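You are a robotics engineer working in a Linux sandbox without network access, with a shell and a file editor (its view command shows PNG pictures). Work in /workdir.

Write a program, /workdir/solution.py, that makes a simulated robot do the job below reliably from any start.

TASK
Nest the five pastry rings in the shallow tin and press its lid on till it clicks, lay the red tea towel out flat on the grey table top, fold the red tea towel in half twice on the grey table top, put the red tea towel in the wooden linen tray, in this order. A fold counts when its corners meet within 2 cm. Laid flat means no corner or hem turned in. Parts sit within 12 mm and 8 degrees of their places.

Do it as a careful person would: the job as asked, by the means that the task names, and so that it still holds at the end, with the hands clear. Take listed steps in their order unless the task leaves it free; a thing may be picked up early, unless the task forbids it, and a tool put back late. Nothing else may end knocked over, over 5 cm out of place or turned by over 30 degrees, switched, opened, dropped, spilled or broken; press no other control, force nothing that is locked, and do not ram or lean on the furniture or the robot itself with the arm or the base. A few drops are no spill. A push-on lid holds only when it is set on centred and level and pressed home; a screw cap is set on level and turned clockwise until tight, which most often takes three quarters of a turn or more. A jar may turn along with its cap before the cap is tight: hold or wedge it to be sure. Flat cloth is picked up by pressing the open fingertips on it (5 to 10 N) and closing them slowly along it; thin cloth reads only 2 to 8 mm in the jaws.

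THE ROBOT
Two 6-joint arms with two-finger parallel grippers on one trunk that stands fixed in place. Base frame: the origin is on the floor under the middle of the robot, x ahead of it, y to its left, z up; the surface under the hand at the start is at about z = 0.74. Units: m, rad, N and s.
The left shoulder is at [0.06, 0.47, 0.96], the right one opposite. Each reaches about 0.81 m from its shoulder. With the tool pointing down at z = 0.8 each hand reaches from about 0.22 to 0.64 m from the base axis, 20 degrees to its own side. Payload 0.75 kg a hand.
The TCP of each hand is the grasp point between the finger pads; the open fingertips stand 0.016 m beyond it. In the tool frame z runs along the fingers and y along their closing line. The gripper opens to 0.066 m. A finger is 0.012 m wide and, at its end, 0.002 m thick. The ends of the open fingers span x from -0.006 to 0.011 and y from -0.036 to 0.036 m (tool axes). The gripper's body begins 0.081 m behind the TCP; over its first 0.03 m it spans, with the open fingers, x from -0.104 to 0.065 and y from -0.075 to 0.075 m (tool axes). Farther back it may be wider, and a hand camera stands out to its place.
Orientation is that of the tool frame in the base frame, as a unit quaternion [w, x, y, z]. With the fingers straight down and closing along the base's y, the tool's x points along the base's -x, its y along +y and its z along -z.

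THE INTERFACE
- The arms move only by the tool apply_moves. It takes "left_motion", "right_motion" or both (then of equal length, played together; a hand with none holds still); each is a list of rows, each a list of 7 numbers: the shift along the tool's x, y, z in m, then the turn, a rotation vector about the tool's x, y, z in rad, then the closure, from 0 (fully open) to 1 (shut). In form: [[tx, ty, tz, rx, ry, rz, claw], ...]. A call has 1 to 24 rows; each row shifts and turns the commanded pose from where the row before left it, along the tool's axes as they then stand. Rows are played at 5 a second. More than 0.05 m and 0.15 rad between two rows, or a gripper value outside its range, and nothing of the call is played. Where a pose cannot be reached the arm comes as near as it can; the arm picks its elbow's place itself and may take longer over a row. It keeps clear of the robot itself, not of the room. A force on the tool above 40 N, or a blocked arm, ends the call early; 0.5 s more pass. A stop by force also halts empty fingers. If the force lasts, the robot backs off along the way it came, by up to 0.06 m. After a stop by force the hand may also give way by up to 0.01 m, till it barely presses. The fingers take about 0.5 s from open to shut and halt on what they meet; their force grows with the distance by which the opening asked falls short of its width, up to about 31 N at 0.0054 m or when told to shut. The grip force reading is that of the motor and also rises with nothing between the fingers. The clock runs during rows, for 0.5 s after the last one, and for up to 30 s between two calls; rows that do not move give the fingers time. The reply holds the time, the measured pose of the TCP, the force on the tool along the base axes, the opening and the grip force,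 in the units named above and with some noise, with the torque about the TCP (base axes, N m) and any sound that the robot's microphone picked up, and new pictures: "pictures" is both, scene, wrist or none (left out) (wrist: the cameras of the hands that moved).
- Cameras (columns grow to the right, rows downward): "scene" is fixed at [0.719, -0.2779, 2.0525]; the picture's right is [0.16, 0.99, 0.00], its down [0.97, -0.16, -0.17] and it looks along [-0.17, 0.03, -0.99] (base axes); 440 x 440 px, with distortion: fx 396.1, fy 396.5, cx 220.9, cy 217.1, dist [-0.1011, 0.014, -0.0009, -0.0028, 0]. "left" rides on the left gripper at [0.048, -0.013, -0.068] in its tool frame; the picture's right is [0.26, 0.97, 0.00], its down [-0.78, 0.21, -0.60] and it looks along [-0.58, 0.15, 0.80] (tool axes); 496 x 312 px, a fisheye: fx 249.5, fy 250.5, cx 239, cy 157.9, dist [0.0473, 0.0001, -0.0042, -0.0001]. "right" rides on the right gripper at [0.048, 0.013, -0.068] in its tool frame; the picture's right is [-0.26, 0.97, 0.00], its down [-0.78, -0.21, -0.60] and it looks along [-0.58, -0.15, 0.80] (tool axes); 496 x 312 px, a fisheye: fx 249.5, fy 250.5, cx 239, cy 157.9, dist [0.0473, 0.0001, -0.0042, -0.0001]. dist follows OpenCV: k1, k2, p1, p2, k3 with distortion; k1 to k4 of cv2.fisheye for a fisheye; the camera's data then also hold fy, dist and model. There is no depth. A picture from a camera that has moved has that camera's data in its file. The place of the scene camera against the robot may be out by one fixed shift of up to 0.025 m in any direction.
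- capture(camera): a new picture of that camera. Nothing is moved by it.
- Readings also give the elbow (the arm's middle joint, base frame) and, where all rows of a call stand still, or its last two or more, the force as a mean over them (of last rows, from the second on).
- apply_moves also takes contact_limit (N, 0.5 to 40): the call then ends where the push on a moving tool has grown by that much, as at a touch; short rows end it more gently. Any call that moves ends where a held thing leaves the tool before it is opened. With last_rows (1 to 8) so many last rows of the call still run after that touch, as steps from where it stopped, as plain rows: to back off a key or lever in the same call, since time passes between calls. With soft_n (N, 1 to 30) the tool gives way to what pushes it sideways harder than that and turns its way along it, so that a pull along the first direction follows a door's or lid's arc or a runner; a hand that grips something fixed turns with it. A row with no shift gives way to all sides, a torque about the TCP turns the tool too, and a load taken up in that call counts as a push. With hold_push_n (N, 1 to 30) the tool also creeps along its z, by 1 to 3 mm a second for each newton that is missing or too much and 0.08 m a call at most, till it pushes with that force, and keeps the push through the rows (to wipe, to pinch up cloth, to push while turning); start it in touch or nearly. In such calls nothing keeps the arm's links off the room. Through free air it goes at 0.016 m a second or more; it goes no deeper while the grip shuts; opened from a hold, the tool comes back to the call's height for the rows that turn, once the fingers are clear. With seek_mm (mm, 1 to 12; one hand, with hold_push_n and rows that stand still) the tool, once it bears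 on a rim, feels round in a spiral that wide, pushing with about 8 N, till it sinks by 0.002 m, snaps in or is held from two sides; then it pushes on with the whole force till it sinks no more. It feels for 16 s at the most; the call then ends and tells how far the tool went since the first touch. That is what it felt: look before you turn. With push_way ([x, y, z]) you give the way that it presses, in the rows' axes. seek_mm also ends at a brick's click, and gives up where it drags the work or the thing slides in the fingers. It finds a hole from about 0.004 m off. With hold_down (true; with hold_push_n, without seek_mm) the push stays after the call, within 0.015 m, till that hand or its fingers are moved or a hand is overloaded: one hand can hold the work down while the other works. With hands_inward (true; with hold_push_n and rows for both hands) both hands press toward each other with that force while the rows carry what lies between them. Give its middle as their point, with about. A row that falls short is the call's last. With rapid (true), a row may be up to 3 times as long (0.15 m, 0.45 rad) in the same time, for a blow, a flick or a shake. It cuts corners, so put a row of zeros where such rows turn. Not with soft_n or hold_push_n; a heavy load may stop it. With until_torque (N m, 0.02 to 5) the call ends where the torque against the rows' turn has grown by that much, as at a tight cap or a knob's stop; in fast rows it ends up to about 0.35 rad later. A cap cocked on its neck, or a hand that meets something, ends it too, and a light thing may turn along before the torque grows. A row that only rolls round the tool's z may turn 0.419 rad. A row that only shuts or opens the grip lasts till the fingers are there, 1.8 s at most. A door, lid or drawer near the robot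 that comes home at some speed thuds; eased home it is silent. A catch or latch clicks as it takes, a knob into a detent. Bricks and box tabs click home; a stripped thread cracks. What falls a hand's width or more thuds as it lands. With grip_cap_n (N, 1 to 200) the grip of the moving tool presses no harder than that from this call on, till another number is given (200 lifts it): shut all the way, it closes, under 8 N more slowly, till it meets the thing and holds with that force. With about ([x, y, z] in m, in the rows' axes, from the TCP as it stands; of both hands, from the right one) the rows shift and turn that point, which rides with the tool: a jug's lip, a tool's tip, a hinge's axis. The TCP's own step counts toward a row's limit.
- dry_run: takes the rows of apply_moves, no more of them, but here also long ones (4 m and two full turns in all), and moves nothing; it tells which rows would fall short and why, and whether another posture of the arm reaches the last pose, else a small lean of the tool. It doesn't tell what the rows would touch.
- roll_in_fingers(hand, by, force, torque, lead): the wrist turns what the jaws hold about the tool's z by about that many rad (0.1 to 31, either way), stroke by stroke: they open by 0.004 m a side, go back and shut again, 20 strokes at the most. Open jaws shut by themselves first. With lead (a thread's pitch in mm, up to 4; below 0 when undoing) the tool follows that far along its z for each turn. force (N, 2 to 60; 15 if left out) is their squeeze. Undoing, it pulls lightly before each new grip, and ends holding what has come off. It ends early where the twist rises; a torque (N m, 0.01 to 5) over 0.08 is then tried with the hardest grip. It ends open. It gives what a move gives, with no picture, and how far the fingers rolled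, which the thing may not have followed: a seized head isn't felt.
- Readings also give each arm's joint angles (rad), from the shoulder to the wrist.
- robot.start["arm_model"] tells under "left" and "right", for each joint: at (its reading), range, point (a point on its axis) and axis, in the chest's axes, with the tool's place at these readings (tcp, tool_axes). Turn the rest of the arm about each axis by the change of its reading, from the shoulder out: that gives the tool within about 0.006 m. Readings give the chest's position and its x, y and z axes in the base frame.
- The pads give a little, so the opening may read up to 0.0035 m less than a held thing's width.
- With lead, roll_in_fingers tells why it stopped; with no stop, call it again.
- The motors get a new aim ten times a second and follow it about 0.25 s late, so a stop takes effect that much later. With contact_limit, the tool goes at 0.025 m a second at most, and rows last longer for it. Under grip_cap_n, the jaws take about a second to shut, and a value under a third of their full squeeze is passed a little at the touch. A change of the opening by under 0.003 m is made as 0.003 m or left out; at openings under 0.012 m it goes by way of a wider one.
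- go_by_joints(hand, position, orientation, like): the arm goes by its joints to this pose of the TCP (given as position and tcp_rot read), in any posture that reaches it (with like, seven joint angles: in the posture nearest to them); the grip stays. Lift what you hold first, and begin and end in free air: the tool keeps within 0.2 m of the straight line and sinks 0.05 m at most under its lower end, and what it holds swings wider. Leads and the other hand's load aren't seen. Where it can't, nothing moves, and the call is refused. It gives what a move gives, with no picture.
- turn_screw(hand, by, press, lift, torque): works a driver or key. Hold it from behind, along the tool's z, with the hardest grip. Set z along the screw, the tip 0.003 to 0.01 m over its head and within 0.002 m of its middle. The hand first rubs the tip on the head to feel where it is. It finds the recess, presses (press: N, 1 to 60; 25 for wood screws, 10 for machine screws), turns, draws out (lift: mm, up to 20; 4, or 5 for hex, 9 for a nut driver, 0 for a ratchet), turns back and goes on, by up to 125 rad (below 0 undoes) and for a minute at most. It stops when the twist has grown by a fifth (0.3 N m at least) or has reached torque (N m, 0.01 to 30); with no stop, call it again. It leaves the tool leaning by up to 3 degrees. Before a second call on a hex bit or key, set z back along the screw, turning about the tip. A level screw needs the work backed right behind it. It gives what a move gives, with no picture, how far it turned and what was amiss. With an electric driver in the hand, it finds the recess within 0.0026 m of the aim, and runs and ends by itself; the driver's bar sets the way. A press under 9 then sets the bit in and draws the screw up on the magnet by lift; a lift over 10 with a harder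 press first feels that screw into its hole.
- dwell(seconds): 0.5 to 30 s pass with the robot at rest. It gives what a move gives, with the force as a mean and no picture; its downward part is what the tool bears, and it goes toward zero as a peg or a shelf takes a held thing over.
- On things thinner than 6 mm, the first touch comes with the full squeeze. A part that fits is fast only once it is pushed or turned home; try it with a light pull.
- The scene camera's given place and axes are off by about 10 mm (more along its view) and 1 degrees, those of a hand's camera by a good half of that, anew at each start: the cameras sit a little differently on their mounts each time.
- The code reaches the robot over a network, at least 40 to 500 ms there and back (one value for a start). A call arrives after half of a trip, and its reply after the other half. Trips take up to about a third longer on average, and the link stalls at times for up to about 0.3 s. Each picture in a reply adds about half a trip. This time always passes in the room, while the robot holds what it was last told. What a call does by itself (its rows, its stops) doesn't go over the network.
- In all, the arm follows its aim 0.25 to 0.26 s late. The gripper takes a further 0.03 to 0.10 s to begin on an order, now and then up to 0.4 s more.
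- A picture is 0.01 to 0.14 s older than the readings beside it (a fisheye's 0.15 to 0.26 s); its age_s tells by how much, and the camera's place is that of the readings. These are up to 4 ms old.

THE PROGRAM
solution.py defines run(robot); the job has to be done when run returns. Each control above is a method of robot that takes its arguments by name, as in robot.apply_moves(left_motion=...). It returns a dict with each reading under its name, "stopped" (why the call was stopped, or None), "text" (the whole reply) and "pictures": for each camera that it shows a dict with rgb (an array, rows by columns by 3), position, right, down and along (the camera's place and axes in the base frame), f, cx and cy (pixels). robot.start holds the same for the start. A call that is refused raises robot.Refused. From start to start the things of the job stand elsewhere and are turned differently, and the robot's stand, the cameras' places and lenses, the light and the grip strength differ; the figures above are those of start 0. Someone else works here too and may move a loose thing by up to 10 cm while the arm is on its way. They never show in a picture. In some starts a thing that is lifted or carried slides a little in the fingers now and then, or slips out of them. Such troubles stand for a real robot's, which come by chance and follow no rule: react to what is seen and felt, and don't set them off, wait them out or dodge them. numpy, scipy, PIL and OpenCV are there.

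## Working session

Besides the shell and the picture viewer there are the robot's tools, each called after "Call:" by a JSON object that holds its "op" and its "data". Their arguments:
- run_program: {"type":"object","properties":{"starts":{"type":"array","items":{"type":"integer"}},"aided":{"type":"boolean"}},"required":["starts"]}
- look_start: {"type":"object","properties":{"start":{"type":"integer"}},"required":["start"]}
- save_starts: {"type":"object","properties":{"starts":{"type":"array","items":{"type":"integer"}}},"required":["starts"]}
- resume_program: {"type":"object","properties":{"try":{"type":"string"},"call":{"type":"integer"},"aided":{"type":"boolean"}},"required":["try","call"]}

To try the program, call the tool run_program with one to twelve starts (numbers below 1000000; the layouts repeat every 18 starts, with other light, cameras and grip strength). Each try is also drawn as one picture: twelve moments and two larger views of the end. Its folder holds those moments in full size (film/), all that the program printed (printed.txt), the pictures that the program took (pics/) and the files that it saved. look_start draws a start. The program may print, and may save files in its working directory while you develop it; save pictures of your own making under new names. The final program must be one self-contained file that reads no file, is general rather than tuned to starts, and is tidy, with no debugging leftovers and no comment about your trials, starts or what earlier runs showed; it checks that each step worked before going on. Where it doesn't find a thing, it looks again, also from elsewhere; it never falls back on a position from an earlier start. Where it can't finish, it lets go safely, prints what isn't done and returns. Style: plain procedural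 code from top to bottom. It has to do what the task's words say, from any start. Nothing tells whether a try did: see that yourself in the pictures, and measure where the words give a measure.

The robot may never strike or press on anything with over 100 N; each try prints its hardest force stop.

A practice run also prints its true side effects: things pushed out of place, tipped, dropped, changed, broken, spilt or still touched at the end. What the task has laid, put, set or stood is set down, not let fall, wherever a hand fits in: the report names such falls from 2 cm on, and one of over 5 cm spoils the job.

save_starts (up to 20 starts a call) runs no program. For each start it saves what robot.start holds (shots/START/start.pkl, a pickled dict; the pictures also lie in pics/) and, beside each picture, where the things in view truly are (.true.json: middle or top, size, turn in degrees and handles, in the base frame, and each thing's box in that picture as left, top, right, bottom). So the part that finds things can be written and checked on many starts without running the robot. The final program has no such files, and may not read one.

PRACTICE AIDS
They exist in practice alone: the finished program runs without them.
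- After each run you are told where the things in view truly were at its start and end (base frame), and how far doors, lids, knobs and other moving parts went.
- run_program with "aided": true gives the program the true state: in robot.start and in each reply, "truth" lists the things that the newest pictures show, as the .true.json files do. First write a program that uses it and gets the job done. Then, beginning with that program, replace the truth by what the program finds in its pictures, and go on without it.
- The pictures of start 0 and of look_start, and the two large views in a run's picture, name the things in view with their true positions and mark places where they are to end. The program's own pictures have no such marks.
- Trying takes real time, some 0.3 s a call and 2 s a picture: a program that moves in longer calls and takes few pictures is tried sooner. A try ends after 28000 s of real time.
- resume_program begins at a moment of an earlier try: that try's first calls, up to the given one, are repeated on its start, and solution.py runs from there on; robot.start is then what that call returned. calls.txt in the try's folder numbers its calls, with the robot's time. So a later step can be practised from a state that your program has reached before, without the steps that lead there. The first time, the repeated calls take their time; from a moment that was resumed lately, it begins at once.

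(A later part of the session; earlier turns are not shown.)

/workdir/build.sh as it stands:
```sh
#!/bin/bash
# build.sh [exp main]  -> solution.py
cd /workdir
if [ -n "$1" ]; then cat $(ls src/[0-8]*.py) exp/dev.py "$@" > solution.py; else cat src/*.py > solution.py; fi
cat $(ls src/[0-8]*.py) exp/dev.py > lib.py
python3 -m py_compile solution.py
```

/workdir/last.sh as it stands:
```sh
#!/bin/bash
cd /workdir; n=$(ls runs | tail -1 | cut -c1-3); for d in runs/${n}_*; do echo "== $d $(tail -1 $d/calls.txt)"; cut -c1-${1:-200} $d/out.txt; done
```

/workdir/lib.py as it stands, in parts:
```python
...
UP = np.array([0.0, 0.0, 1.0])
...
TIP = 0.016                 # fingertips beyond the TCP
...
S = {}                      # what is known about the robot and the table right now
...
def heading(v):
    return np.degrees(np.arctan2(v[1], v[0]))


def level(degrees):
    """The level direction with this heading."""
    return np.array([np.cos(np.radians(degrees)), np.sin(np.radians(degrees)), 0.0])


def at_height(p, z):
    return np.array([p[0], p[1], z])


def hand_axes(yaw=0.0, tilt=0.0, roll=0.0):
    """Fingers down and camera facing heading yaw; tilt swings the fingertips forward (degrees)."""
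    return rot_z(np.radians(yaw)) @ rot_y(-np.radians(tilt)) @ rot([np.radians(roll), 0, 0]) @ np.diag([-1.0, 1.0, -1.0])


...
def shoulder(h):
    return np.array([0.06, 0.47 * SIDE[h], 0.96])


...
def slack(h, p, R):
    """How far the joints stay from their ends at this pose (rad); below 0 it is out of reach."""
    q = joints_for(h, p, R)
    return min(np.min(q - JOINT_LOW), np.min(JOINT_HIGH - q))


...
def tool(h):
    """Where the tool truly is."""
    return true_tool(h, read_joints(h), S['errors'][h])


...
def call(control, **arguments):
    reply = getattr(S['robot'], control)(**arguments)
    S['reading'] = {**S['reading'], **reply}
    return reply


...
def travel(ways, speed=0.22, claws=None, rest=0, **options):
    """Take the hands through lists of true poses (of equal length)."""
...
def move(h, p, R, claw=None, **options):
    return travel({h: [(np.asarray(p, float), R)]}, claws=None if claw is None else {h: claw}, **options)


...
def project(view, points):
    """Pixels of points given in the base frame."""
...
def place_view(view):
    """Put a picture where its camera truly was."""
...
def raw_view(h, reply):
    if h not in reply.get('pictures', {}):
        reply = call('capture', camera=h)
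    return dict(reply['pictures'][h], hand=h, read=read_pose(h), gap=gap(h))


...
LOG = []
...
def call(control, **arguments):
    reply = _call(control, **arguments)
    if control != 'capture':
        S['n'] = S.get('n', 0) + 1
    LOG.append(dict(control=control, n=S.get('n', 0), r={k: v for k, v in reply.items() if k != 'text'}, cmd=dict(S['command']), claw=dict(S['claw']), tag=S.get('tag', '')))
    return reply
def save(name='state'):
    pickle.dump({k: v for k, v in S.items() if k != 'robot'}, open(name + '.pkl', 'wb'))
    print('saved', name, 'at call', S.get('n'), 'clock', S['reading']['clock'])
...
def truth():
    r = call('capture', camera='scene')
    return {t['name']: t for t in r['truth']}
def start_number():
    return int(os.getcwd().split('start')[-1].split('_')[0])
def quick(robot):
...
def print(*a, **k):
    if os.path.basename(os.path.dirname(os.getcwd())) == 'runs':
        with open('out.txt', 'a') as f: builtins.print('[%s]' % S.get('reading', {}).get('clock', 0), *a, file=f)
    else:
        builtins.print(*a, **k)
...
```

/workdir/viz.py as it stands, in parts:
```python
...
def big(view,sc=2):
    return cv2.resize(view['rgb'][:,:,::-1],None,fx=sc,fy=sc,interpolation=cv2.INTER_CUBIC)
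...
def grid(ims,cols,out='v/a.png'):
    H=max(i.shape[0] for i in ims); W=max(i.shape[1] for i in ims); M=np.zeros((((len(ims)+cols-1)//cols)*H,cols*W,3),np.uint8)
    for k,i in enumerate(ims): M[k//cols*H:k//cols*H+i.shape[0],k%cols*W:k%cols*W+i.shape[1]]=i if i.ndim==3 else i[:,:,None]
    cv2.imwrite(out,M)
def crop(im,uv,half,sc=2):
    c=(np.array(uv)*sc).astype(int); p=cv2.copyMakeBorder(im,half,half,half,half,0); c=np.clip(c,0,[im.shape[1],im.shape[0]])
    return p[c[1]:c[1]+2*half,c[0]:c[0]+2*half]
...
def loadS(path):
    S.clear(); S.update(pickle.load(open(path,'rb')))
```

View /workdir/v/a.png

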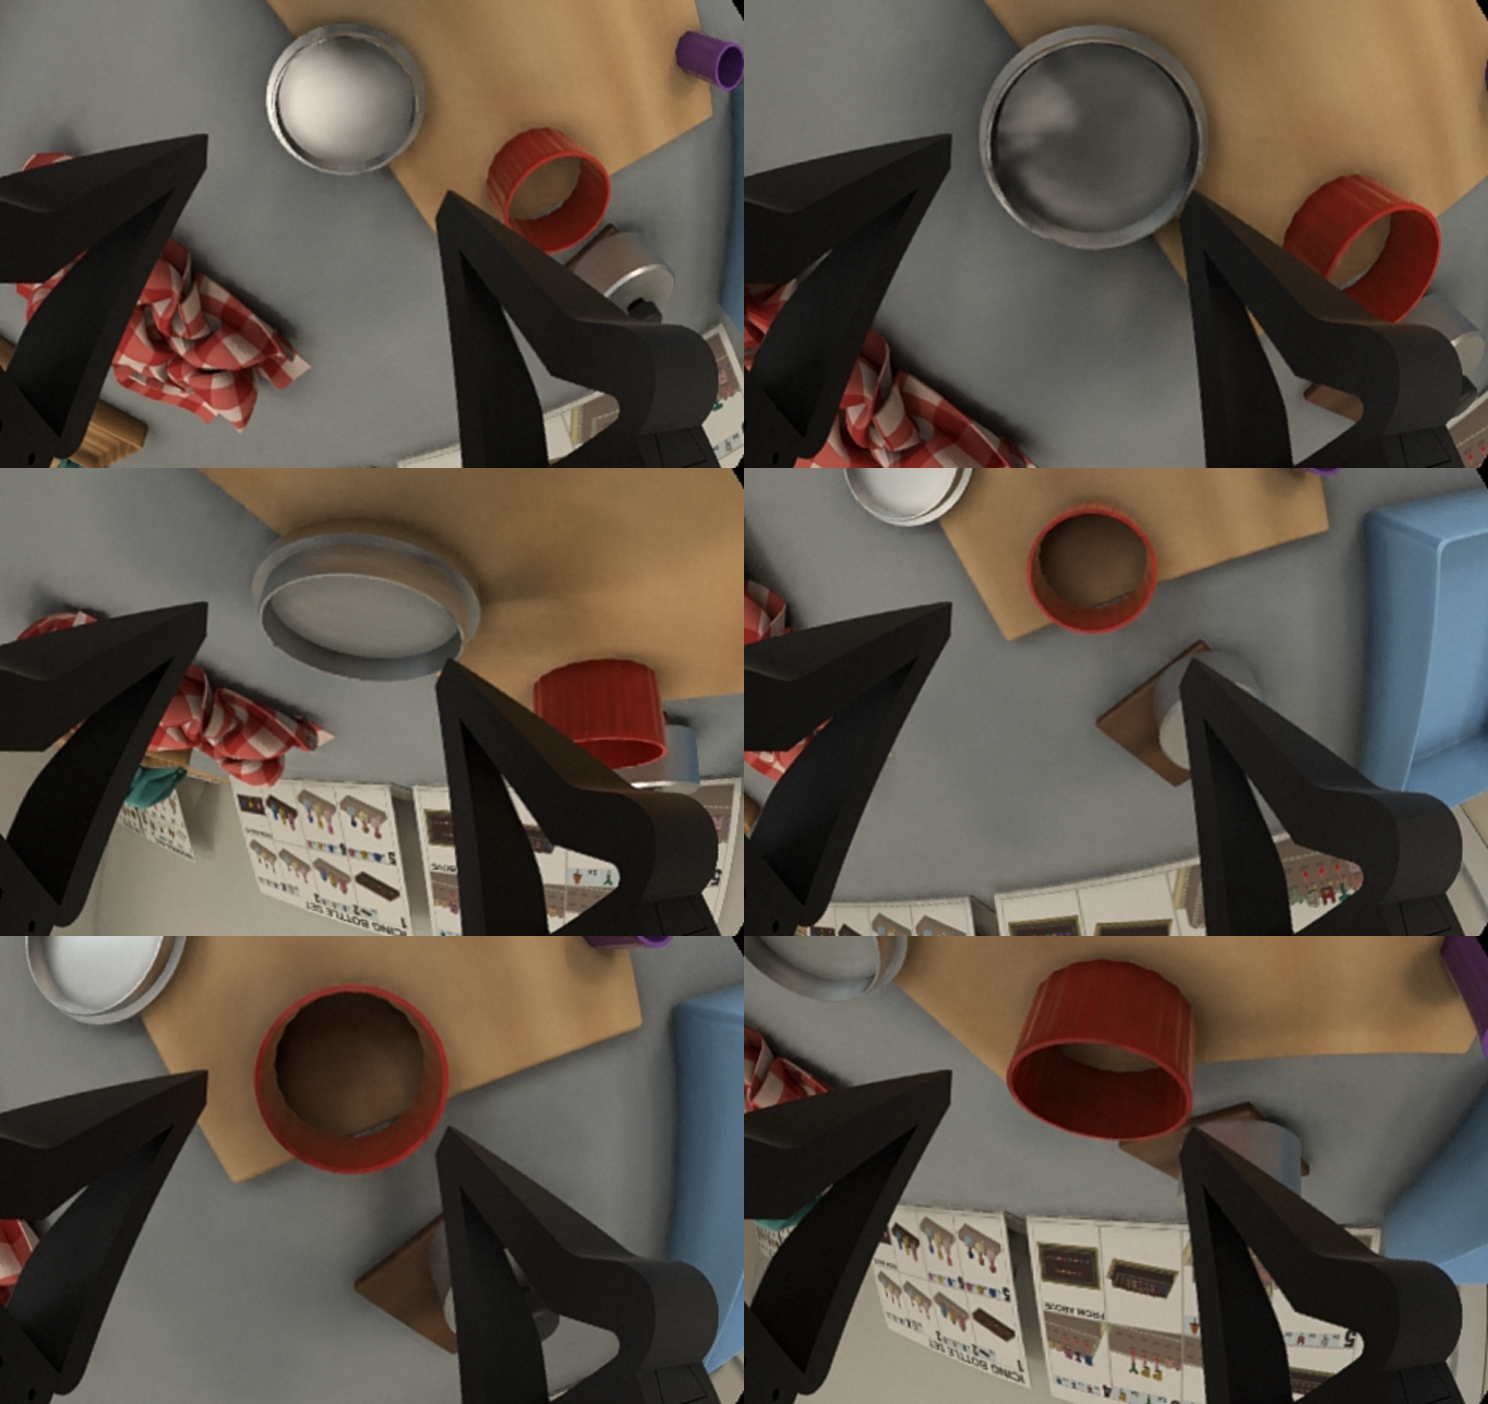

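```bash
cd /workdir
cat > exp/e40.py <<'E'
def reach_pose(h, tips, yaw):
    for tilt in range(0, 50, 3):
        R = hand_axes(yaw, tilt)
        if slack(h, tips - R[:, 2] * TIP, R) > 0.08: break
    return tips - R[:, 2] * TIP, R
def run(robot):
    quick(robot)
    T = {}
    for v in [robot.start] + [l['r'] for l in LOG]:
        for t in v.get('truth', []): T[t['name']] = t
    T.update(truth())
    if not LOG[:-1]:
        move('left', [0.33, 0.2, 1.05], hand_axes(-40, -15), claw=0)
        T.update({t['name']: t for t in call('capture', camera='left')['truth']})
    S['T'] = T; S['close'] = []
    move('right', [0.3, -0.35, 1.0], hand_axes(20), claw=0)
    for name in ['red', 'yellow', 'green', 'blue', 'purple', 'shallow tin', 'deep tin lid']:
        t = T.get(name + ' pastry ring', T.get(name))
        top = at_height(t['centre'], t['foot_top_z'][1])
        yaw = heading(top - shoulder('left'))
        for up, turn, ahead in ((0.04, 0, 0.0),) + (((0.07, 50, 0.04), (0.05, -50, 0.0)) if 'tin' in name else ()):
            p, R = reach_pose('left', top + up * UP + ahead * level(yaw + turn), yaw + turn)
            here = tool('left')
            r = travel({'left': [(at_height(here[0], max(here[0][2], 0.87)), here[1]), (at_height(p, max(p[2], 0.87)), R), (p, R)]}, claws={'left': 0}, rest=2, pictures='wrist')
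            S['close'].append(dict(place_view(raw_view('left', r)), name=name))
    if start_number() == 36:
        for rows in ([[0, 0, 0.01, 0, 0, 0, 0]], [[0, 0, 0.01, 0, 0, 0, 0], [-0.5, 0, 0, 0, 0, 0, 0]]):
            r = robot.dry_run(left_motion=rows); print({k: v for k, v in r.items() if k not in ('truth',)})
    save()
E
./build.sh exp/e40.py
```

```text
(no output)
```

Call:
{"op": "run_program", "data": {"starts": [36,37,38,39,40,41,42,43,44,45,46,47], "aided": true}}

```text
start 36: the program ran to its end; ended at 86 s after 26 calls; force stops 0; side effects: none; picture: runs/063_start36/film.png
truly, at the start (base frame, m): shallow tin middle [0.339, 0.064, 0.759], turned 12.0 degrees; purple pastry ring middle [0.43, 0.159, 0.767], turned 83.0 degrees; blue pastry ring middle [0.223, 0.054, 0.767], turned -85.0 degrees; green pastry ring middle [0.226, 0.109, 0.767], turned 100.0 degrees; yellow pastry ring middle [0.298, 0.187, 0.767], turned 65.0 degrees; red pastry ring middle [0.439, 0.094, 0.767], turned 114.0 degrees; deep tin lid middle [0.594, 0.084, 0.772], turned 84.0 degrees; red tea towel middle [0.387, -0.171, 0.757], its own corners [[0.265, -0.097, 0.77], [0.3, -0.291, 0.741], [0.528, -0.259, 0.755], [0.511, -0.104, 0.741]], 25% lying open; grey table top top [0.548, -0.173, 0.74], turned -90.0 degrees; linen tray top [0.399, -0.49, 0.746], turned -100.0 degrees; pastry board middle [0.311, 0.111, 0.746], turned -85.0 degrees; wooden linen tray middle [0.399, -0.49, 0.757], turned -100.0 degrees; wooden coaster middle [0.548, 0.128, 0.744], turned -83.0 degrees
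truly, at the end (base frame, m): shallow tin middle [0.339, 0.064, 0.759], turned 12.0 degrees; purple pastry ring middle [0.43, 0.159, 0.767], turned 83.0 degrees; blue pastry ring middle [0.223, 0.054, 0.767], turned -85.0 degrees; green pastry ring middle [0.226, 0.109, 0.767], turned 100.0 degrees; yellow pastry ring middle [0.298, 0.187, 0.767], turned 65.0 degrees; red pastry ring middle [0.439, 0.094, 0.767], turned 114.0 degrees; deep tin lid middle [0.594, 0.084, 0.772], turned 84.0 degrees; red tea towel middle [0.387, -0.171, 0.757], its own corners [[0.265, -0.097, 0.77], [0.3, -0.291, 0.741], [0.528, -0.259, 0.755], [0.511, -0.104, 0.741]], 25% lying open; grey table top top [0.548, -0.173, 0.74], turned -90.0 degrees; linen tray top [0.399, -0.49, 0.746], turned -100.0 degrees; wooden coaster middle [0.548, 0.128, 0.744], turned -83.0 degrees; candle leaflet middle [0.837, 0.057, 0.873], turned -90.0 degrees; blue washing tub middle [0.536, 0.331, 0.772], turned -89.0 degrees; pastry board middle [0.311, 0.111, 0.746], turned -85.0 degrees; wooden linen tray middle [0.399, -0.49, 0.757], turned -100.0 degrees

start 37: the program ran to its end; ended at 86 s after 24 calls; force stops 0; side effects: none; picture: runs/063_start37/film.png
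truly, at the start (base frame, m): shallow tin middle [0.378, 0.142, 0.759], turned -90.0 degrees; purple pastry ring middle [0.481, 0.174, 0.767], turned -34.0 degrees; blue pastry ring middle [0.491, 0.275, 0.767], turned 20.0 degrees; green pastry ring middle [0.259, 0.188, 0.767], turned 95.0 degrees; yellow pastry ring middle [0.355, 0.245, 0.767], turned -156.0 degrees; red pastry ring middle [0.512, 0.09, 0.762], turned 91.0 degrees; deep tin lid middle [0.641, 0.168, 0.773], turned 68.0 degrees; red tea towel middle [0.437, -0.121, 0.757], its own corners [[0.315, -0.047, 0.77], [0.35, -0.241, 0.741], [0.578, -0.209, 0.755], [0.561, -0.054, 0.741]], 25% lying open; grey table top top [0.598, -0.123, 0.74], turned -90.0 degrees; linen tray top [0.438, -0.451, 0.746], turned -74.0 degrees; pastry board middle [0.378, 0.187, 0.746], turned -90.0 degrees; wooden linen tray middle [0.438, -0.451, 0.757], turned -74.0 degrees
truly, at the end (base frame, m): shallow tin middle [0.378, 0.142, 0.759], turned -90.0 degrees; purple pastry ring middle [0.481, 0.174, 0.767], turned -34.0 degrees; blue pastry ring middle [0.491, 0.275, 0.767], turned 20.0 degrees; green pastry ring middle [0.259, 0.188, 0.767], turned 95.0 degrees; yellow pastry ring middle [0.355, 0.245, 0.767], turned -156.0 degrees; red pastry ring middle [0.512, 0.09, 0.762], turned 91.0 degrees; deep tin lid middle [0.641, 0.168, 0.773], turned 68.0 degrees; red tea towel middle [0.437, -0.121, 0.757], its own corners [[0.315, -0.047, 0.77], [0.35, -0.241, 0.741], [0.578, -0.209, 0.755], [0.561, -0.054, 0.741]], 25% lying open; grey table top top [0.598, -0.123, 0.74], turned -90.0 degrees; linen tray top [0.438, -0.451, 0.746], turned -74.0 degrees; wooden coaster middle [0.585, 0.177, 0.744], turned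 -87.0 degrees; blue washing tub middle [0.618, 0.392, 0.772], turned -90.0 degrees; candle leaflet middle [0.887, 0.107, 0.873], turned -90.0 degrees; pastry board middle [0.378, 0.187, 0.746], turned -90.0 degrees; wooden linen tray middle [0.438, -0.451, 0.757], turned -74.0 degrees

start 38: the program ran to its end; ended at 86 s after 24 calls; force stops 0; side effects: none; picture: runs/063_start38/film.png
truly, at the start (base frame, m): shallow tin middle [0.259, 0.143, 0.759], turned 101.0 degrees; purple pastry ring middle [0.431, 0.162, 0.767], turned -24.0 degrees; blue pastry ring middle [0.413, 0.212, 0.767], turned 146.0 degrees; green pastry ring middle [0.266, 0.226, 0.767], turned 68.0 degrees; yellow pastry ring middle [0.345, 0.186, 0.767], turned -91.0 degrees; red pastry ring middle [0.366, 0.052, 0.767], turned 147.0 degrees; deep tin lid middle [0.546, 0.066, 0.773], turned -76.0 degrees; red tea towel middle [0.387, -0.171, 0.757], its own corners [[0.265, -0.097, 0.77], [0.3, -0.291, 0.741], [0.528, -0.259, 0.755], [0.511, -0.104, 0.741]], 25% lying open; grey table top top [0.548, -0.173, 0.74], turned -90.0 degrees; linen tray top [0.385, -0.451, 0.746], turned -92.0 degrees; pastry board middle [0.339, 0.131, 0.746], turned -91.0 degrees; wooden coaster middle [0.554, 0.122, 0.744], turned -100.0 degrees; wooden linen tray middle [0.385, -0.451, 0.757], turned -92.0 degrees; blue washing tub middle [0.568, 0.342, 0.772], turned -90.0 degrees
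truly, at the end (base frame, m): shallow tin middle [0.259, 0.143, 0.759], turned 101.0 degrees; purple pastry ring middle [0.431, 0.162, 0.767], turned -24.0 degrees; blue pastry ring middle [0.413, 0.212, 0.767], turned 146.0 degrees; green pastry ring middle [0.266, 0.226, 0.767], turned 68.0 degrees; yellow pastry ring middle [0.345, 0.186, 0.767], turned -91.0 degrees; red pastry ring middle [0.366, 0.052, 0.767], turned 147.0 degrees; deep tin lid middle [0.546, 0.066, 0.773], turned -76.0 degrees; red tea towel middle [0.387, -0.171, 0.757], its own corners [[0.265, -0.097, 0.77], [0.3, -0.291, 0.741], [0.528, -0.259, 0.755], [0.511, -0.104, 0.741]], 25% lying open; grey table top top [0.548, -0.173, 0.74], turned -90.0 degrees; linen tray top [0.385, -0.451, 0.746], turned -92.0 degrees; wooden coaster middle [0.554, 0.122, 0.744], turned -100.0 degrees; pastry board middle [0.339, 0.131, 0.746], turned -91.0 degrees; wooden linen tray middle [0.385, -0.451, 0.757], turned -92.0 degrees; candle leaflet middle [0.837, 0.057, 0.873], turned -90.0 degrees; blue washing tub middle [0.568, 0.342, 0.772], turned -90.0 degrees

start 39: the program ran to its end; ended at 94 s after 24 calls; force stops 0; side effects: none; picture: runs/063_start39/film.png
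truly, at the start (base frame, m): shallow tin middle [0.328, 0.092, 0.759], turned -90.0 degrees; purple pastry ring middle [0.382, 0.162, 0.767], turned -27.0 degrees; blue pastry ring middle [0.212, 0.119, 0.767], turned -48.0 degrees; green pastry ring middle [0.258, 0.227, 0.767], turned -80.0 degrees; yellow pastry ring middle [0.219, 0.047, 0.767], turned -6.0 degrees; red pastry ring middle [0.341, 0.226, 0.767], turned 83.0 degrees; deep tin lid middle [0.55, 0.166, 0.773], turned -95.0 degrees; red tea towel middle [0.387, -0.171, 0.757], its own corners [[0.265, -0.097, 0.77], [0.3, -0.291, 0.741], [0.526, -0.248, 0.761], [0.511, -0.104, 0.741]], 24% lying open; grey table top top [0.548, -0.173, 0.74], turned -90.0 degrees; linen tray top [0.4, -0.418, 0.746], turned -78.0 degrees; pastry board middle [0.328, 0.137, 0.746], turned -90.0 degrees; wooden linen tray middle [0.4, -0.418, 0.757], turned -78.0 degrees; wooden coaster middle [0.588, 0.133, 0.744], turned -73.0 degrees; blue washing tub middle [0.568, 0.342, 0.772], turned -90.0 degrees
truly, at the end (base frame, m): shallow tin middle [0.328, 0.092, 0.759], turned -90.0 degrees; purple pastry ring middle [0.382, 0.162, 0.767], turned -27.0 degrees; blue pastry ring middle [0.212, 0.119, 0.767], turned -48.0 degrees; green pastry ring middle [0.258, 0.227, 0.767], turned -80.0 degrees; yellow pastry ring middle [0.219, 0.047, 0.767], turned -6.0 degrees; red pastry ring middle [0.341, 0.226, 0.767], turned 83.0 degrees; deep tin lid middle [0.55, 0.166, 0.773], turned -95.0 degrees; red tea towel middle [0.387, -0.171, 0.757], its own corners [[0.265, -0.097, 0.77], [0.3, -0.291, 0.741], [0.526, -0.248, 0.761], [0.511, -0.104, 0.741]], 24% lying open; grey table top top [0.548, -0.173, 0.74], turned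 -90.0 degrees; linen tray top [0.4, -0.418, 0.746], turned -78.0 degrees; wooden coaster middle [0.588, 0.133, 0.744], turned -73.0 degrees; blue washing tub middle [0.568, 0.342, 0.772], turned -90.0 degrees; pastry board middle [0.328, 0.137, 0.746], turned -90.0 degrees; wooden linen tray middle [0.4, -0.418, 0.757], turned -78.0 degrees; candle leaflet middle [0.837, 0.057, 0.873], turned -90.0 degrees

start 40: the program ran to its end; ended at 89 s after 24 calls; force stops 0; side effects: none; picture: runs/063_start40/film.png
truly, at the start (base frame, m): shallow tin middle [0.366, 0.131, 0.759], turned -87.0 degrees; purple pastry ring middle [0.309, 0.199, 0.767], turned -61.0 degrees; blue pastry ring middle [0.534, 0.192, 0.756], turned -86.0 degrees; green pastry ring middle [0.241, 0.251, 0.767], turned 44.0 degrees; yellow pastry ring middle [0.401, 0.253, 0.767], turned -49.0 degrees; red pastry ring middle [0.449, 0.093, 0.767], turned -174.0 degrees; deep tin lid middle [0.62, 0.172, 0.775], turned 9.0 degrees; red tea towel middle [0.437, -0.121, 0.757], its own corners [[0.315, -0.047, 0.77], [0.35, -0.241, 0.741], [0.578, -0.209, 0.755], [0.561, -0.054, 0.741]], 25% lying open; grey table top top [0.598, -0.123, 0.74], turned -90.0 degrees; linen tray top [0.462, -0.46, 0.746], turned -82.0 degrees
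truly, at the end (base frame, m): shallow tin middle [0.366, 0.131, 0.759], turned -87.0 degrees; purple pastry ring middle [0.309, 0.199, 0.767], turned -61.0 degrees; blue pastry ring middle [0.534, 0.192, 0.756], turned -86.0 degrees; green pastry ring middle [0.241, 0.251, 0.767], turned 44.0 degrees; red pastry ring middle [0.449, 0.093, 0.767], turned -174.0 degrees; deep tin lid middle [0.62, 0.172, 0.775], turned 9.0 degrees; red tea towel middle [0.437, -0.121, 0.757], its own corners [[0.315, -0.047, 0.77], [0.35, -0.241, 0.741], [0.578, -0.209, 0.755], [0.561, -0.054, 0.741]], 25% lying open; grey table top top [0.598, -0.123, 0.74], turned -90.0 degrees; linen tray top [0.462, -0.46, 0.746], turned -82.0 degrees; wooden coaster middle [0.612, 0.156, 0.744], turned -58.0 degrees; blue washing tub middle [0.644, 0.381, 0.772], turned -88.0 degrees; candle leaflet middle [0.887, 0.107, 0.873], turned -90.0 degrees; pastry board middle [0.364, 0.176, 0.746], turned -87.0 degrees; wooden linen tray middle [0.462, -0.46, 0.757], turned -82.0 degrees

start 41: the program ran to its end; ended at 87 s after 24 calls; force stops 0; side effects: none; picture: runs/063_start41/film.png
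truly, at the start (base frame, m): shallow tin middle [0.338, 0.166, 0.759], turned -108.0 degrees; purple pastry ring middle [0.456, 0.371, 0.752], turned 179.0 degrees; blue pastry ring middle [0.243, 0.141, 0.761], turned 46.0 degrees; green pastry ring middle [0.257, 0.271, 0.767], turned -37.0 degrees; yellow pastry ring middle [0.371, 0.332, 0.767], turned -79.0 degrees; red pastry ring middle [0.486, 0.227, 0.767], turned -75.0 degrees; deep tin lid middle [0.625, 0.229, 0.771], turned 159.0 degrees; red tea towel middle [0.437, -0.071, 0.757], its own corners [[0.315, 0.003, 0.77], [0.35, -0.191, 0.741], [0.578, -0.159, 0.755], [0.561, -0.004, 0.741]], 25% lying open; grey table top top [0.598, -0.073, 0.74], turned -90.0 degrees; linen tray top [0.438, -0.357, 0.746], turned -74.0 degrees; pastry board middle [0.376, 0.244, 0.746], turned -92.0 degrees; wooden coaster middle [0.585, 0.176, 0.744], turned -92.0 degrees; wooden linen tray middle [0.438, -0.357, 0.757], turned -74.0 degrees; blue washing tub middle [0.618, 0.442, 0.772], turned -90.0 degrees
truly, at the end (base frame, m): shallow tin middle [0.338, 0.166, 0.759], turned -108.0 degrees; purple pastry ring middle [0.456, 0.371, 0.752], turned 179.0 degrees; blue pastry ring middle [0.243, 0.141, 0.761], turned 46.0 degrees; green pastry ring middle [0.257, 0.271, 0.767], turned -37.0 degrees; yellow pastry ring middle [0.371, 0.332, 0.767], turned -79.0 degrees; red pastry ring middle [0.486, 0.227, 0.767], turned -75.0 degrees; deep tin lid middle [0.625, 0.229, 0.771], turned 159.0 degrees; red tea towel middle [0.437, -0.071, 0.757], its own corners [[0.315, 0.003, 0.77], [0.35, -0.191, 0.741], [0.578, -0.159, 0.755], [0.561, -0.004, 0.741]], 25% lying open; grey table top top [0.598, -0.073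, 0.74], turned -90.0 degrees; linen tray top [0.438, -0.357, 0.746], turned -74.0 degrees; wooden coaster middle [0.585, 0.176, 0.744], turned -92.0 degrees; blue washing tub middle [0.618, 0.442, 0.772], turned -90.0 degrees; pastry board middle [0.376, 0.244, 0.746], turned -92.0 degrees; candle leaflet middle [0.887, 0.157, 0.873], turned -90.0 degrees; wooden linen tray middle [0.438, -0.357, 0.757], turned -74.0 degrees

start 42: the program ran to its end; ended at 87 s after 24 calls; force stops 0; side effects: none; picture: runs/063_start42/film.png
truly, at the start (base frame, m): shallow tin middle [0.354, 0.111, 0.759], turned -103.0 degrees; purple pastry ring middle [0.514, 0.174, 0.752], turned -89.0 degrees; blue pastry ring middle [0.43, 0.274, 0.767], turned -86.0 degrees; green pastry ring middle [0.248, 0.197, 0.767], turned 59.0 degrees; yellow pastry ring middle [0.365, 0.294, 0.762], turned -95.0 degrees; red pastry ring middle [0.472, 0.095, 0.767], turned -122.0 degrees; deep tin lid middle [0.616, 0.169, 0.775], turned 26.0 degrees; red tea towel middle [0.437, -0.121, 0.757], its own corners [[0.315, -0.047, 0.77], [0.35, -0.241, 0.741], [0.578, -0.209, 0.755], [0.561, -0.054, 0.741]], 25% lying open; grey table top top [0.598, -0.123, 0.74], turned -90.0 degrees; linen tray top [0.451, -0.472, 0.746], turned -106.0 degrees; wooden linen tray middle [0.451, -0.472, 0.757], turned -106.0 degrees
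truly, at the end (base frame, m): shallow tin middle [0.354, 0.111, 0.759], turned -103.0 degrees; purple pastry ring middle [0.514, 0.174, 0.752], turned -89.0 degrees; blue pastry ring middle [0.43, 0.274, 0.767], turned -86.0 degrees; green pastry ring middle [0.248, 0.197, 0.767], turned 59.0 degrees; yellow pastry ring middle [0.365, 0.294, 0.762], turned -95.0 degrees; red pastry ring middle [0.472, 0.095, 0.767], turned -122.0 degrees; deep tin lid middle [0.616, 0.169, 0.775], turned 26.0 degrees; red tea towel middle [0.437, -0.121, 0.757], its own corners [[0.315, -0.047, 0.77], [0.35, -0.241, 0.741], [0.578, -0.209, 0.755], [0.561, -0.054, 0.741]], 25% lying open; grey table top top [0.598, -0.123, 0.74], turned -90.0 degrees; linen tray top [0.451, -0.472, 0.746], turned -106.0 degrees; wooden coaster middle [0.593, 0.146, 0.744], turned -71.0 degrees; blue washing tub middle [0.618, 0.392, 0.772], turned -90.0 degrees; pastry board middle [0.361, 0.183, 0.746], turned -88.0 degrees; candle leaflet middle [0.887, 0.107, 0.873], turned -90.0 degrees; wooden linen tray middle [0.451, -0.472, 0.757], turned -106.0 degrees

start 43: the program ran to its end; ended at 88 s after 24 calls; force stops 0; side effects: none; picture: runs/063_start43/film.png
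truly, at the start (base frame, m): shallow tin middle [0.401, 0.094, 0.759], turned -3.0 degrees; purple pastry ring middle [0.465, 0.269, 0.767], turned 14.0 degrees; blue pastry ring middle [0.29, 0.167, 0.767], turned -96.0 degrees; green pastry ring middle [0.25, 0.262, 0.767], turned -18.0 degrees; yellow pastry ring middle [0.323, 0.269, 0.767], turned -131.0 degrees; red pastry ring middle [0.487, 0.156, 0.767], turned 73.0 degrees; deep tin lid middle [0.595, 0.187, 0.775], turned 37.0 degrees; red tea towel middle [0.437, -0.121, 0.757], its own corners [[0.315, -0.047, 0.77], [0.35, -0.241, 0.741], [0.578, -0.209, 0.755], [0.561, -0.054, 0.741]], 25% lying open; grey table top top [0.598, -0.123, 0.74], turned -90.0 degrees; linen tray top [0.422, -0.475, 0.746], turned -81.0 degrees; pastry board middle [0.378, 0.187, 0.746], turned -90.0 degrees; wooden linen tray middle [0.422, -0.475, 0.757], turned -81.0 degrees; wooden coaster middle [0.614, 0.172, 0.744], turned -68.0 degrees
truly, at the end (base frame, m): shallow tin middle [0.401, 0.094, 0.759], turned -3.0 degrees; purple pastry ring middle [0.465, 0.269, 0.767], turned 14.0 degrees; blue pastry ring middle [0.29, 0.167, 0.767], turned -96.0 degrees; green pastry ring middle [0.25, 0.262, 0.767], turned -18.0 degrees; yellow pastry ring middle [0.323, 0.269, 0.767], turned -131.0 degrees; red pastry ring middle [0.487, 0.156, 0.767], turned 73.0 degrees; deep tin lid middle [0.595, 0.187, 0.775], turned 37.0 degrees; red tea towel middle [0.437, -0.121, 0.757], its own corners [[0.315, -0.047, 0.77], [0.35, -0.241, 0.741], [0.578, -0.209, 0.755], [0.561, -0.054, 0.741]], 25% lying open; grey table top top [0.598, -0.123, 0.74], turned -90.0 degrees; linen tray top [0.422, -0.475, 0.746], turned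 -81.0 degrees; wooden coaster middle [0.614, 0.172, 0.744], turned -68.0 degrees; blue washing tub middle [0.632, 0.391, 0.772], turned -90.0 degrees; pastry board middle [0.378, 0.187, 0.746], turned -90.0 degrees; candle leaflet middle [0.887, 0.107, 0.873], turned -90.0 degrees; wooden linen tray middle [0.422, -0.475, 0.757], turned -81.0 degrees

start 44: the program ran to its end; ended at 97 s after 24 calls; force stops 0; side effects: none; picture: runs/063_start44/film.png
truly, at the start (base frame, m): shallow tin middle [0.366, 0.179, 0.759], turned -88.0 degrees; purple pastry ring middle [0.493, 0.307, 0.767], turned 92.0 degrees; blue pastry ring middle [0.278, 0.152, 0.767], turned 23.0 degrees; green pastry ring middle [0.437, 0.336, 0.762], turned 56.0 degrees; yellow pastry ring middle [0.27, 0.272, 0.767], turned -86.0 degrees; red pastry ring middle [0.499, 0.171, 0.767], turned -44.0 degrees; deep tin lid middle [0.632, 0.175, 0.773], turned -2.0 degrees; red tea towel middle [0.437, -0.071, 0.757], its own corners [[0.315, 0.003, 0.77], [0.35, -0.191, 0.741], [0.578, -0.159, 0.755], [0.561, -0.004, 0.741]], 25% lying open; grey table top top [0.598, -0.073, 0.74], turned -90.0 degrees; linen tray top [0.421, -0.427, 0.746], turned -108.0 degrees; pastry board middle [0.364, 0.224, 0.746], turned -88.0 degrees; wooden coaster middle [0.572, 0.179, 0.744], turned -100.0 degrees
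truly, at the end (base frame, m): shallow tin middle [0.366, 0.179, 0.759], turned -88.0 degrees; purple pastry ring middle [0.493, 0.307, 0.767], turned 92.0 degrees; blue pastry ring middle [0.278, 0.152, 0.767], turned 23.0 degrees; green pastry ring middle [0.437, 0.336, 0.762], turned 56.0 degrees; yellow pastry ring middle [0.27, 0.272, 0.767], turned -86.0 degrees; red pastry ring middle [0.499, 0.171, 0.767], turned -44.0 degrees; deep tin lid middle [0.632, 0.175, 0.773], turned -2.0 degrees; red tea towel middle [0.437, -0.071, 0.757], its own corners [[0.315, 0.003, 0.77], [0.35, -0.191, 0.741], [0.578, -0.159, 0.755], [0.561, -0.004, 0.741]], 25% lying open; grey table top top [0.598, -0.073, 0.74], turned -90.0 degrees; linen tray top [0.421, -0.427, 0.746], turned -108.0 degrees; wooden coaster middle [0.572, 0.179, 0.744], turned -100.0 degrees; candle leaflet middle [0.887, 0.157, 0.873], turned -90.0 degrees; blue washing tub middle [0.64, 0.438, 0.772], turned -89.0 degrees; wooden linen tray middle [0.421, -0.427, 0.757], turned -108.0 degrees; pastry board middle [0.364, 0.224, 0.746], turned -88.0 degrees

start 45: the program ran to its end; ended at 88 s after 24 calls; force stops 0; side effects: none; picture: runs/063_start45/film.png
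truly, at the start (base frame, m): shallow tin middle [0.371, 0.085, 0.757], turned -116.0 degrees; purple pastry ring middle [0.408, 0.191, 0.767], turned 13.0 degrees; blue pastry ring middle [0.28, 0.094, 0.767], turned -166.0 degrees; green pastry ring middle [0.308, 0.259, 0.767], turned -14.0 degrees; yellow pastry ring middle [0.332, 0.179, 0.767], turned -163.0 degrees; red pastry ring middle [0.502, 0.132, 0.767], turned 20.0 degrees; deep tin lid middle [0.632, 0.151, 0.772], turned -173.0 degrees; red tea towel middle [0.437, -0.121, 0.757], its own corners [[0.315, -0.047, 0.77], [0.35, -0.241, 0.741], [0.578, -0.209, 0.755], [0.561, -0.054, 0.741]], 25% lying open; grey table top top [0.598, -0.123, 0.74], turned -90.0 degrees; linen tray top [0.411, -0.522, 0.746], turned -81.0 degrees; wooden linen tray middle [0.411, -0.522, 0.757], turned -81.0 degrees; pastry board middle [0.378, 0.187, 0.746], turned -90.0 degrees
truly, at the end (base frame, m): shallow tin middle [0.371, 0.085, 0.757], turned -116.0 degrees; purple pastry ring middle [0.408, 0.191, 0.767], turned 13.0 degrees; blue pastry ring middle [0.28, 0.094, 0.767], turned -166.0 degrees; green pastry ring middle [0.308, 0.259, 0.767], turned -14.0 degrees; yellow pastry ring middle [0.332, 0.179, 0.767], turned -163.0 degrees; red pastry ring middle [0.502, 0.132, 0.767], turned 20.0 degrees; deep tin lid middle [0.632, 0.151, 0.772], turned -173.0 degrees; red tea towel middle [0.437, -0.121, 0.757], its own corners [[0.315, -0.047, 0.77], [0.35, -0.241, 0.741], [0.578, -0.209, 0.755], [0.561, -0.054, 0.741]], 25% lying open; grey table top top [0.598, -0.123, 0.74], turned -90.0 degrees; linen tray top [0.411, -0.522, 0.746], turned -81.0 degrees; wooden coaster middle [0.62, 0.2, 0.744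], turned -119.0 degrees; blue washing tub middle [0.586, 0.382, 0.772], turned -91.0 degrees; candle leaflet middle [0.887, 0.107, 0.873], turned -90.0 degrees; pastry board middle [0.378, 0.187, 0.746], turned -90.0 degrees; wooden linen tray middle [0.411, -0.522, 0.757], turned -81.0 degrees; red letter candle middle [0.743, 0.243, 0.544], turned -90.0 degrees

start 46: the program ran to its end; ended at 84 s after 24 calls; force stops 0; side effects: none; picture: runs/063_start46/film.png
truly, at the start (base frame, m): shallow tin middle [0.297, 0.083, 0.757], turned -64.0 degrees; purple pastry ring middle [0.306, 0.219, 0.767], turned -155.0 degrees; blue pastry ring middle [0.301, 0.168, 0.767], turned -133.0 degrees; green pastry ring middle [0.281, 0.278, 0.767], turned -109.0 degrees; yellow pastry ring middle [0.389, 0.269, 0.767], turned 112.0 degrees; red pastry ring middle [0.476, 0.136, 0.767], turned -92.0 degrees; deep tin lid middle [0.636, 0.139, 0.773], turned -176.0 degrees; red tea towel middle [0.437, -0.121, 0.757], its own corners [[0.315, -0.048, 0.77], [0.35, -0.241, 0.741], [0.578, -0.209, 0.755], [0.561, -0.054, 0.741]], 25% lying open; grey table top top [0.598, -0.123, 0.74], turned -90.0 degrees; linen tray top [0.455, -0.428, 0.746], turned -114.0 degrees; pastry board middle [0.382, 0.183, 0.746], turned -92.0 degrees; wooden linen tray middle [0.455, -0.428, 0.757], turned -114.0 degrees
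truly, at the end (base frame, m): shallow tin middle [0.297, 0.083, 0.757], turned -64.0 degrees; purple pastry ring middle [0.306, 0.219, 0.767], turned -155.0 degrees; blue pastry ring middle [0.301, 0.168, 0.767], turned -133.0 degrees; green pastry ring middle [0.281, 0.278, 0.767], turned -109.0 degrees; yellow pastry ring middle [0.389, 0.269, 0.767], turned 112.0 degrees; red pastry ring middle [0.482, 0.191, 0.767], turned -92.0 degrees; deep tin lid middle [0.636, 0.139, 0.773], turned -176.0 degrees; red tea towel middle [0.437, -0.121, 0.757], its own corners [[0.315, -0.048, 0.77], [0.35, -0.241, 0.741], [0.578, -0.209, 0.755], [0.561, -0.054, 0.741]], 25% lying open; grey table top top [0.598, -0.123, 0.74], turned -90.0 degrees; linen tray top [0.455, -0.428, 0.746], turned -114.0 degrees; wooden coaster middle [0.61, 0.193, 0.744], turned -71.0 degrees; candle leaflet middle [0.887, 0.107, 0.873], turned -90.0 degrees; blue washing tub middle [0.645, 0.383, 0.772], turned -92.0 degrees; pastry board middle [0.382, 0.183, 0.746], turned -92.0 degrees; wooden linen tray middle [0.455, -0.428, 0.757], turned -114.0 degrees

start 47: the program ran to its end; ended at 85 s after 24 calls; force stops 0; side effects: none; picture: runs/063_start47/film.png
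truly, at the start (base frame, m): shallow tin middle [0.332, 0.1, 0.759], turned 13.0 degrees; purple pastry ring middle [0.261, 0.174, 0.767], turned -63.0 degrees; blue pastry ring middle [0.249, 0.092, 0.767], turned -169.0 degrees; green pastry ring middle [0.375, 0.183, 0.767], turned -49.0 degrees; yellow pastry ring middle [0.377, 0.275, 0.762], turned -71.0 degrees; red pastry ring middle [0.484, 0.217, 0.767], turned 163.0 degrees; deep tin lid middle [0.629, 0.218, 0.771], turned -122.0 degrees; red tea towel middle [0.437, -0.121, 0.757], its own corners [[0.315, -0.047, 0.77], [0.35, -0.241, 0.741], [0.578, -0.209, 0.755], [0.561, -0.054, 0.741]], 25% lying open; grey table top top [0.598, -0.123, 0.74], turned -90.0 degrees; linen tray top [0.441, -0.479, 0.746], turned -88.0 degrees; pastry board middle [0.363, 0.165, 0.746], turned -92.0 degrees; wooden linen tray middle [0.441, -0.479, 0.757], turned -88.0 degrees; wooden coaster middle [0.583, 0.167, 0.744], turned -92.0 degrees
truly, at the end (base frame, m): shallow tin middle [0.332, 0.1, 0.759], turned 13.0 degrees; purple pastry ring middle [0.261, 0.174, 0.767], turned -63.0 degrees; blue pastry ring middle [0.249, 0.092, 0.767], turned -169.0 degrees; green pastry ring middle [0.375, 0.183, 0.767], turned -49.0 degrees; yellow pastry ring middle [0.377, 0.275, 0.762], turned -71.0 degrees; red pastry ring middle [0.484, 0.217, 0.767], turned 163.0 degrees; deep tin lid middle [0.629, 0.218, 0.771], turned -122.0 degrees; red tea towel middle [0.437, -0.121, 0.757], its own corners [[0.315, -0.047, 0.77], [0.35, -0.241, 0.741], [0.578, -0.209, 0.755], [0.561, -0.054, 0.741]], 25% lying open; grey table top top [0.598, -0.123, 0.74], turned -90.0 degrees; linen tray top [0.441, -0.479, 0.746],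 turned -88.0 degrees; wooden coaster middle [0.583, 0.167, 0.744], turned -92.0 degrees; blue washing tub middle [0.651, 0.38, 0.772], turned -91.0 degrees; pastry board middle [0.363, 0.165, 0.746], turned -92.0 degrees; candle leaflet middle [0.887, 0.107, 0.873], turned -90.0 degrees; wooden linen tray middle [0.441, -0.479, 0.757], turned -88.0 degrees
```

```bash
cd /workdir; ./last.sh 700
```

```text
== runs/063_start36 26 86.0 s dry_run
[85.7] {'stopped': None, 'text': 'every row is in reach', 'every row is in reach': '', 'pictures': {}}
[85.7] {'stopped': None, 'text': 'left hand would fall short: row 2 (row 2: joint 2 at its end (1 is at the shoulder); short by 0.491 m and 0.0 rad; no clear posture reaches the last pose from here)', 'left hand would fall short': 'row 2 (row 2: joint 2 at its end (1 is at the shoulder); short by 0.491 m and 0.0 rad; no clear posture reaches the last pose from here)', 'pictures': {}}
[85.7] saved state at call 23 clock 85.7
== runs/063_start37 24 85.6 s apply_moves
[85.6] saved state at call 23 clock 85.6
== runs/063_start38 24 85.8 s apply_moves
[85.8] saved state at call 23 clock 85.8
== runs/063_start39 24 93.9 s apply_moves
[65.2] a move fell short: ["row 7 (row 7: the arm would meet the robot's body; short by 0.009 m and 0.0 rad)"]
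[93.9] saved state at call 23 clock 93.9
== runs/063_start40 24 89.0 s apply_moves
[89.0] saved state at call 23 clock 89.0
== runs/063_start41 24 86.8 s apply_moves
[86.8] saved state at call 23 clock 86.8
== runs/063_start42 24 87.4 s apply_moves
[87.4] saved state at call 23 clock 87.4
== runs/063_start43 24 88.0 s apply_moves
[88.0] saved state at call 23 clock 88.0
== runs/063_start44 24 96.3 s apply_moves
[96.3] saved state at call 23 clock 96.3
== runs/063_start45 24 87.7 s apply_moves
[87.7] saved state at call 23 clock 87.7
== runs/063_start46 24 83.7 s apply_moves
[83.7] saved state at call 23 clock 83.7
== runs/063_start47 24 85.2 s apply_moves
[85.2] saved state at call 23 clock 85.2
```

```bash
cd /workdir && cat > t40.py <<'E'
from viz import *
ims=[]
for st in (37,45,41):
    loadS(f'runs/063_start{st}/state.pkl')
    for v in S['close'][5:]:
        t=S['T'][v['name']]
        ims.append(crop(big(v,2),project(v,np.array(t['centre'])),160,2))
    print(st,[S['T'][n] for n in('shallow tin','deep tin lid')])
grid(ims,6)
E
python3 t40.py
```

```text
37 [{'name': 'shallow tin', 'centre': [0.378, 0.142, 0.759], 'size': [0.07, 0.07, 0.014], 'yaw': -90.0, 'tilt': 0, 'foot_top_z': [0.752, 0.765]}, {'name': 'deep tin lid', 'centre': [0.641, 0.168, 0.773], 'size': [0.068, 0.068, 0.054], 'yaw': 68.0, 'tilt': 11, 'foot_top_z': [0.738, 0.809]}]
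45 [{'name': 'shallow tin', 'centre': [0.371, 0.085, 0.757], 'size': [0.07, 0.07, 0.014], 'yaw': -116.0, 'tilt': 18, 'foot_top_z': [0.736, 0.777]}, {'name': 'deep tin lid', 'centre': [0.632, 0.151, 0.772], 'size': [0.068, 0.068, 0.054], 'yaw': -173.0, 'tilt': 10, 'foot_top_z': [0.739, 0.805]}]
41 [{'name': 'shallow tin', 'centre': [0.338, 0.166, 0.759], 'size': [0.07, 0.07, 0.014], 'yaw': -108.0, 'tilt': 0, 'foot_top_z': [0.752, 0.765]}, {'name': 'deep tin lid', 'centre': [0.625, 0.229, 0.771], 'size': [0.068, 0.068, 0.054], 'yaw': 159.0, 'tilt': 8, 'foot_top_z': [0.739, 0.804]}]
```

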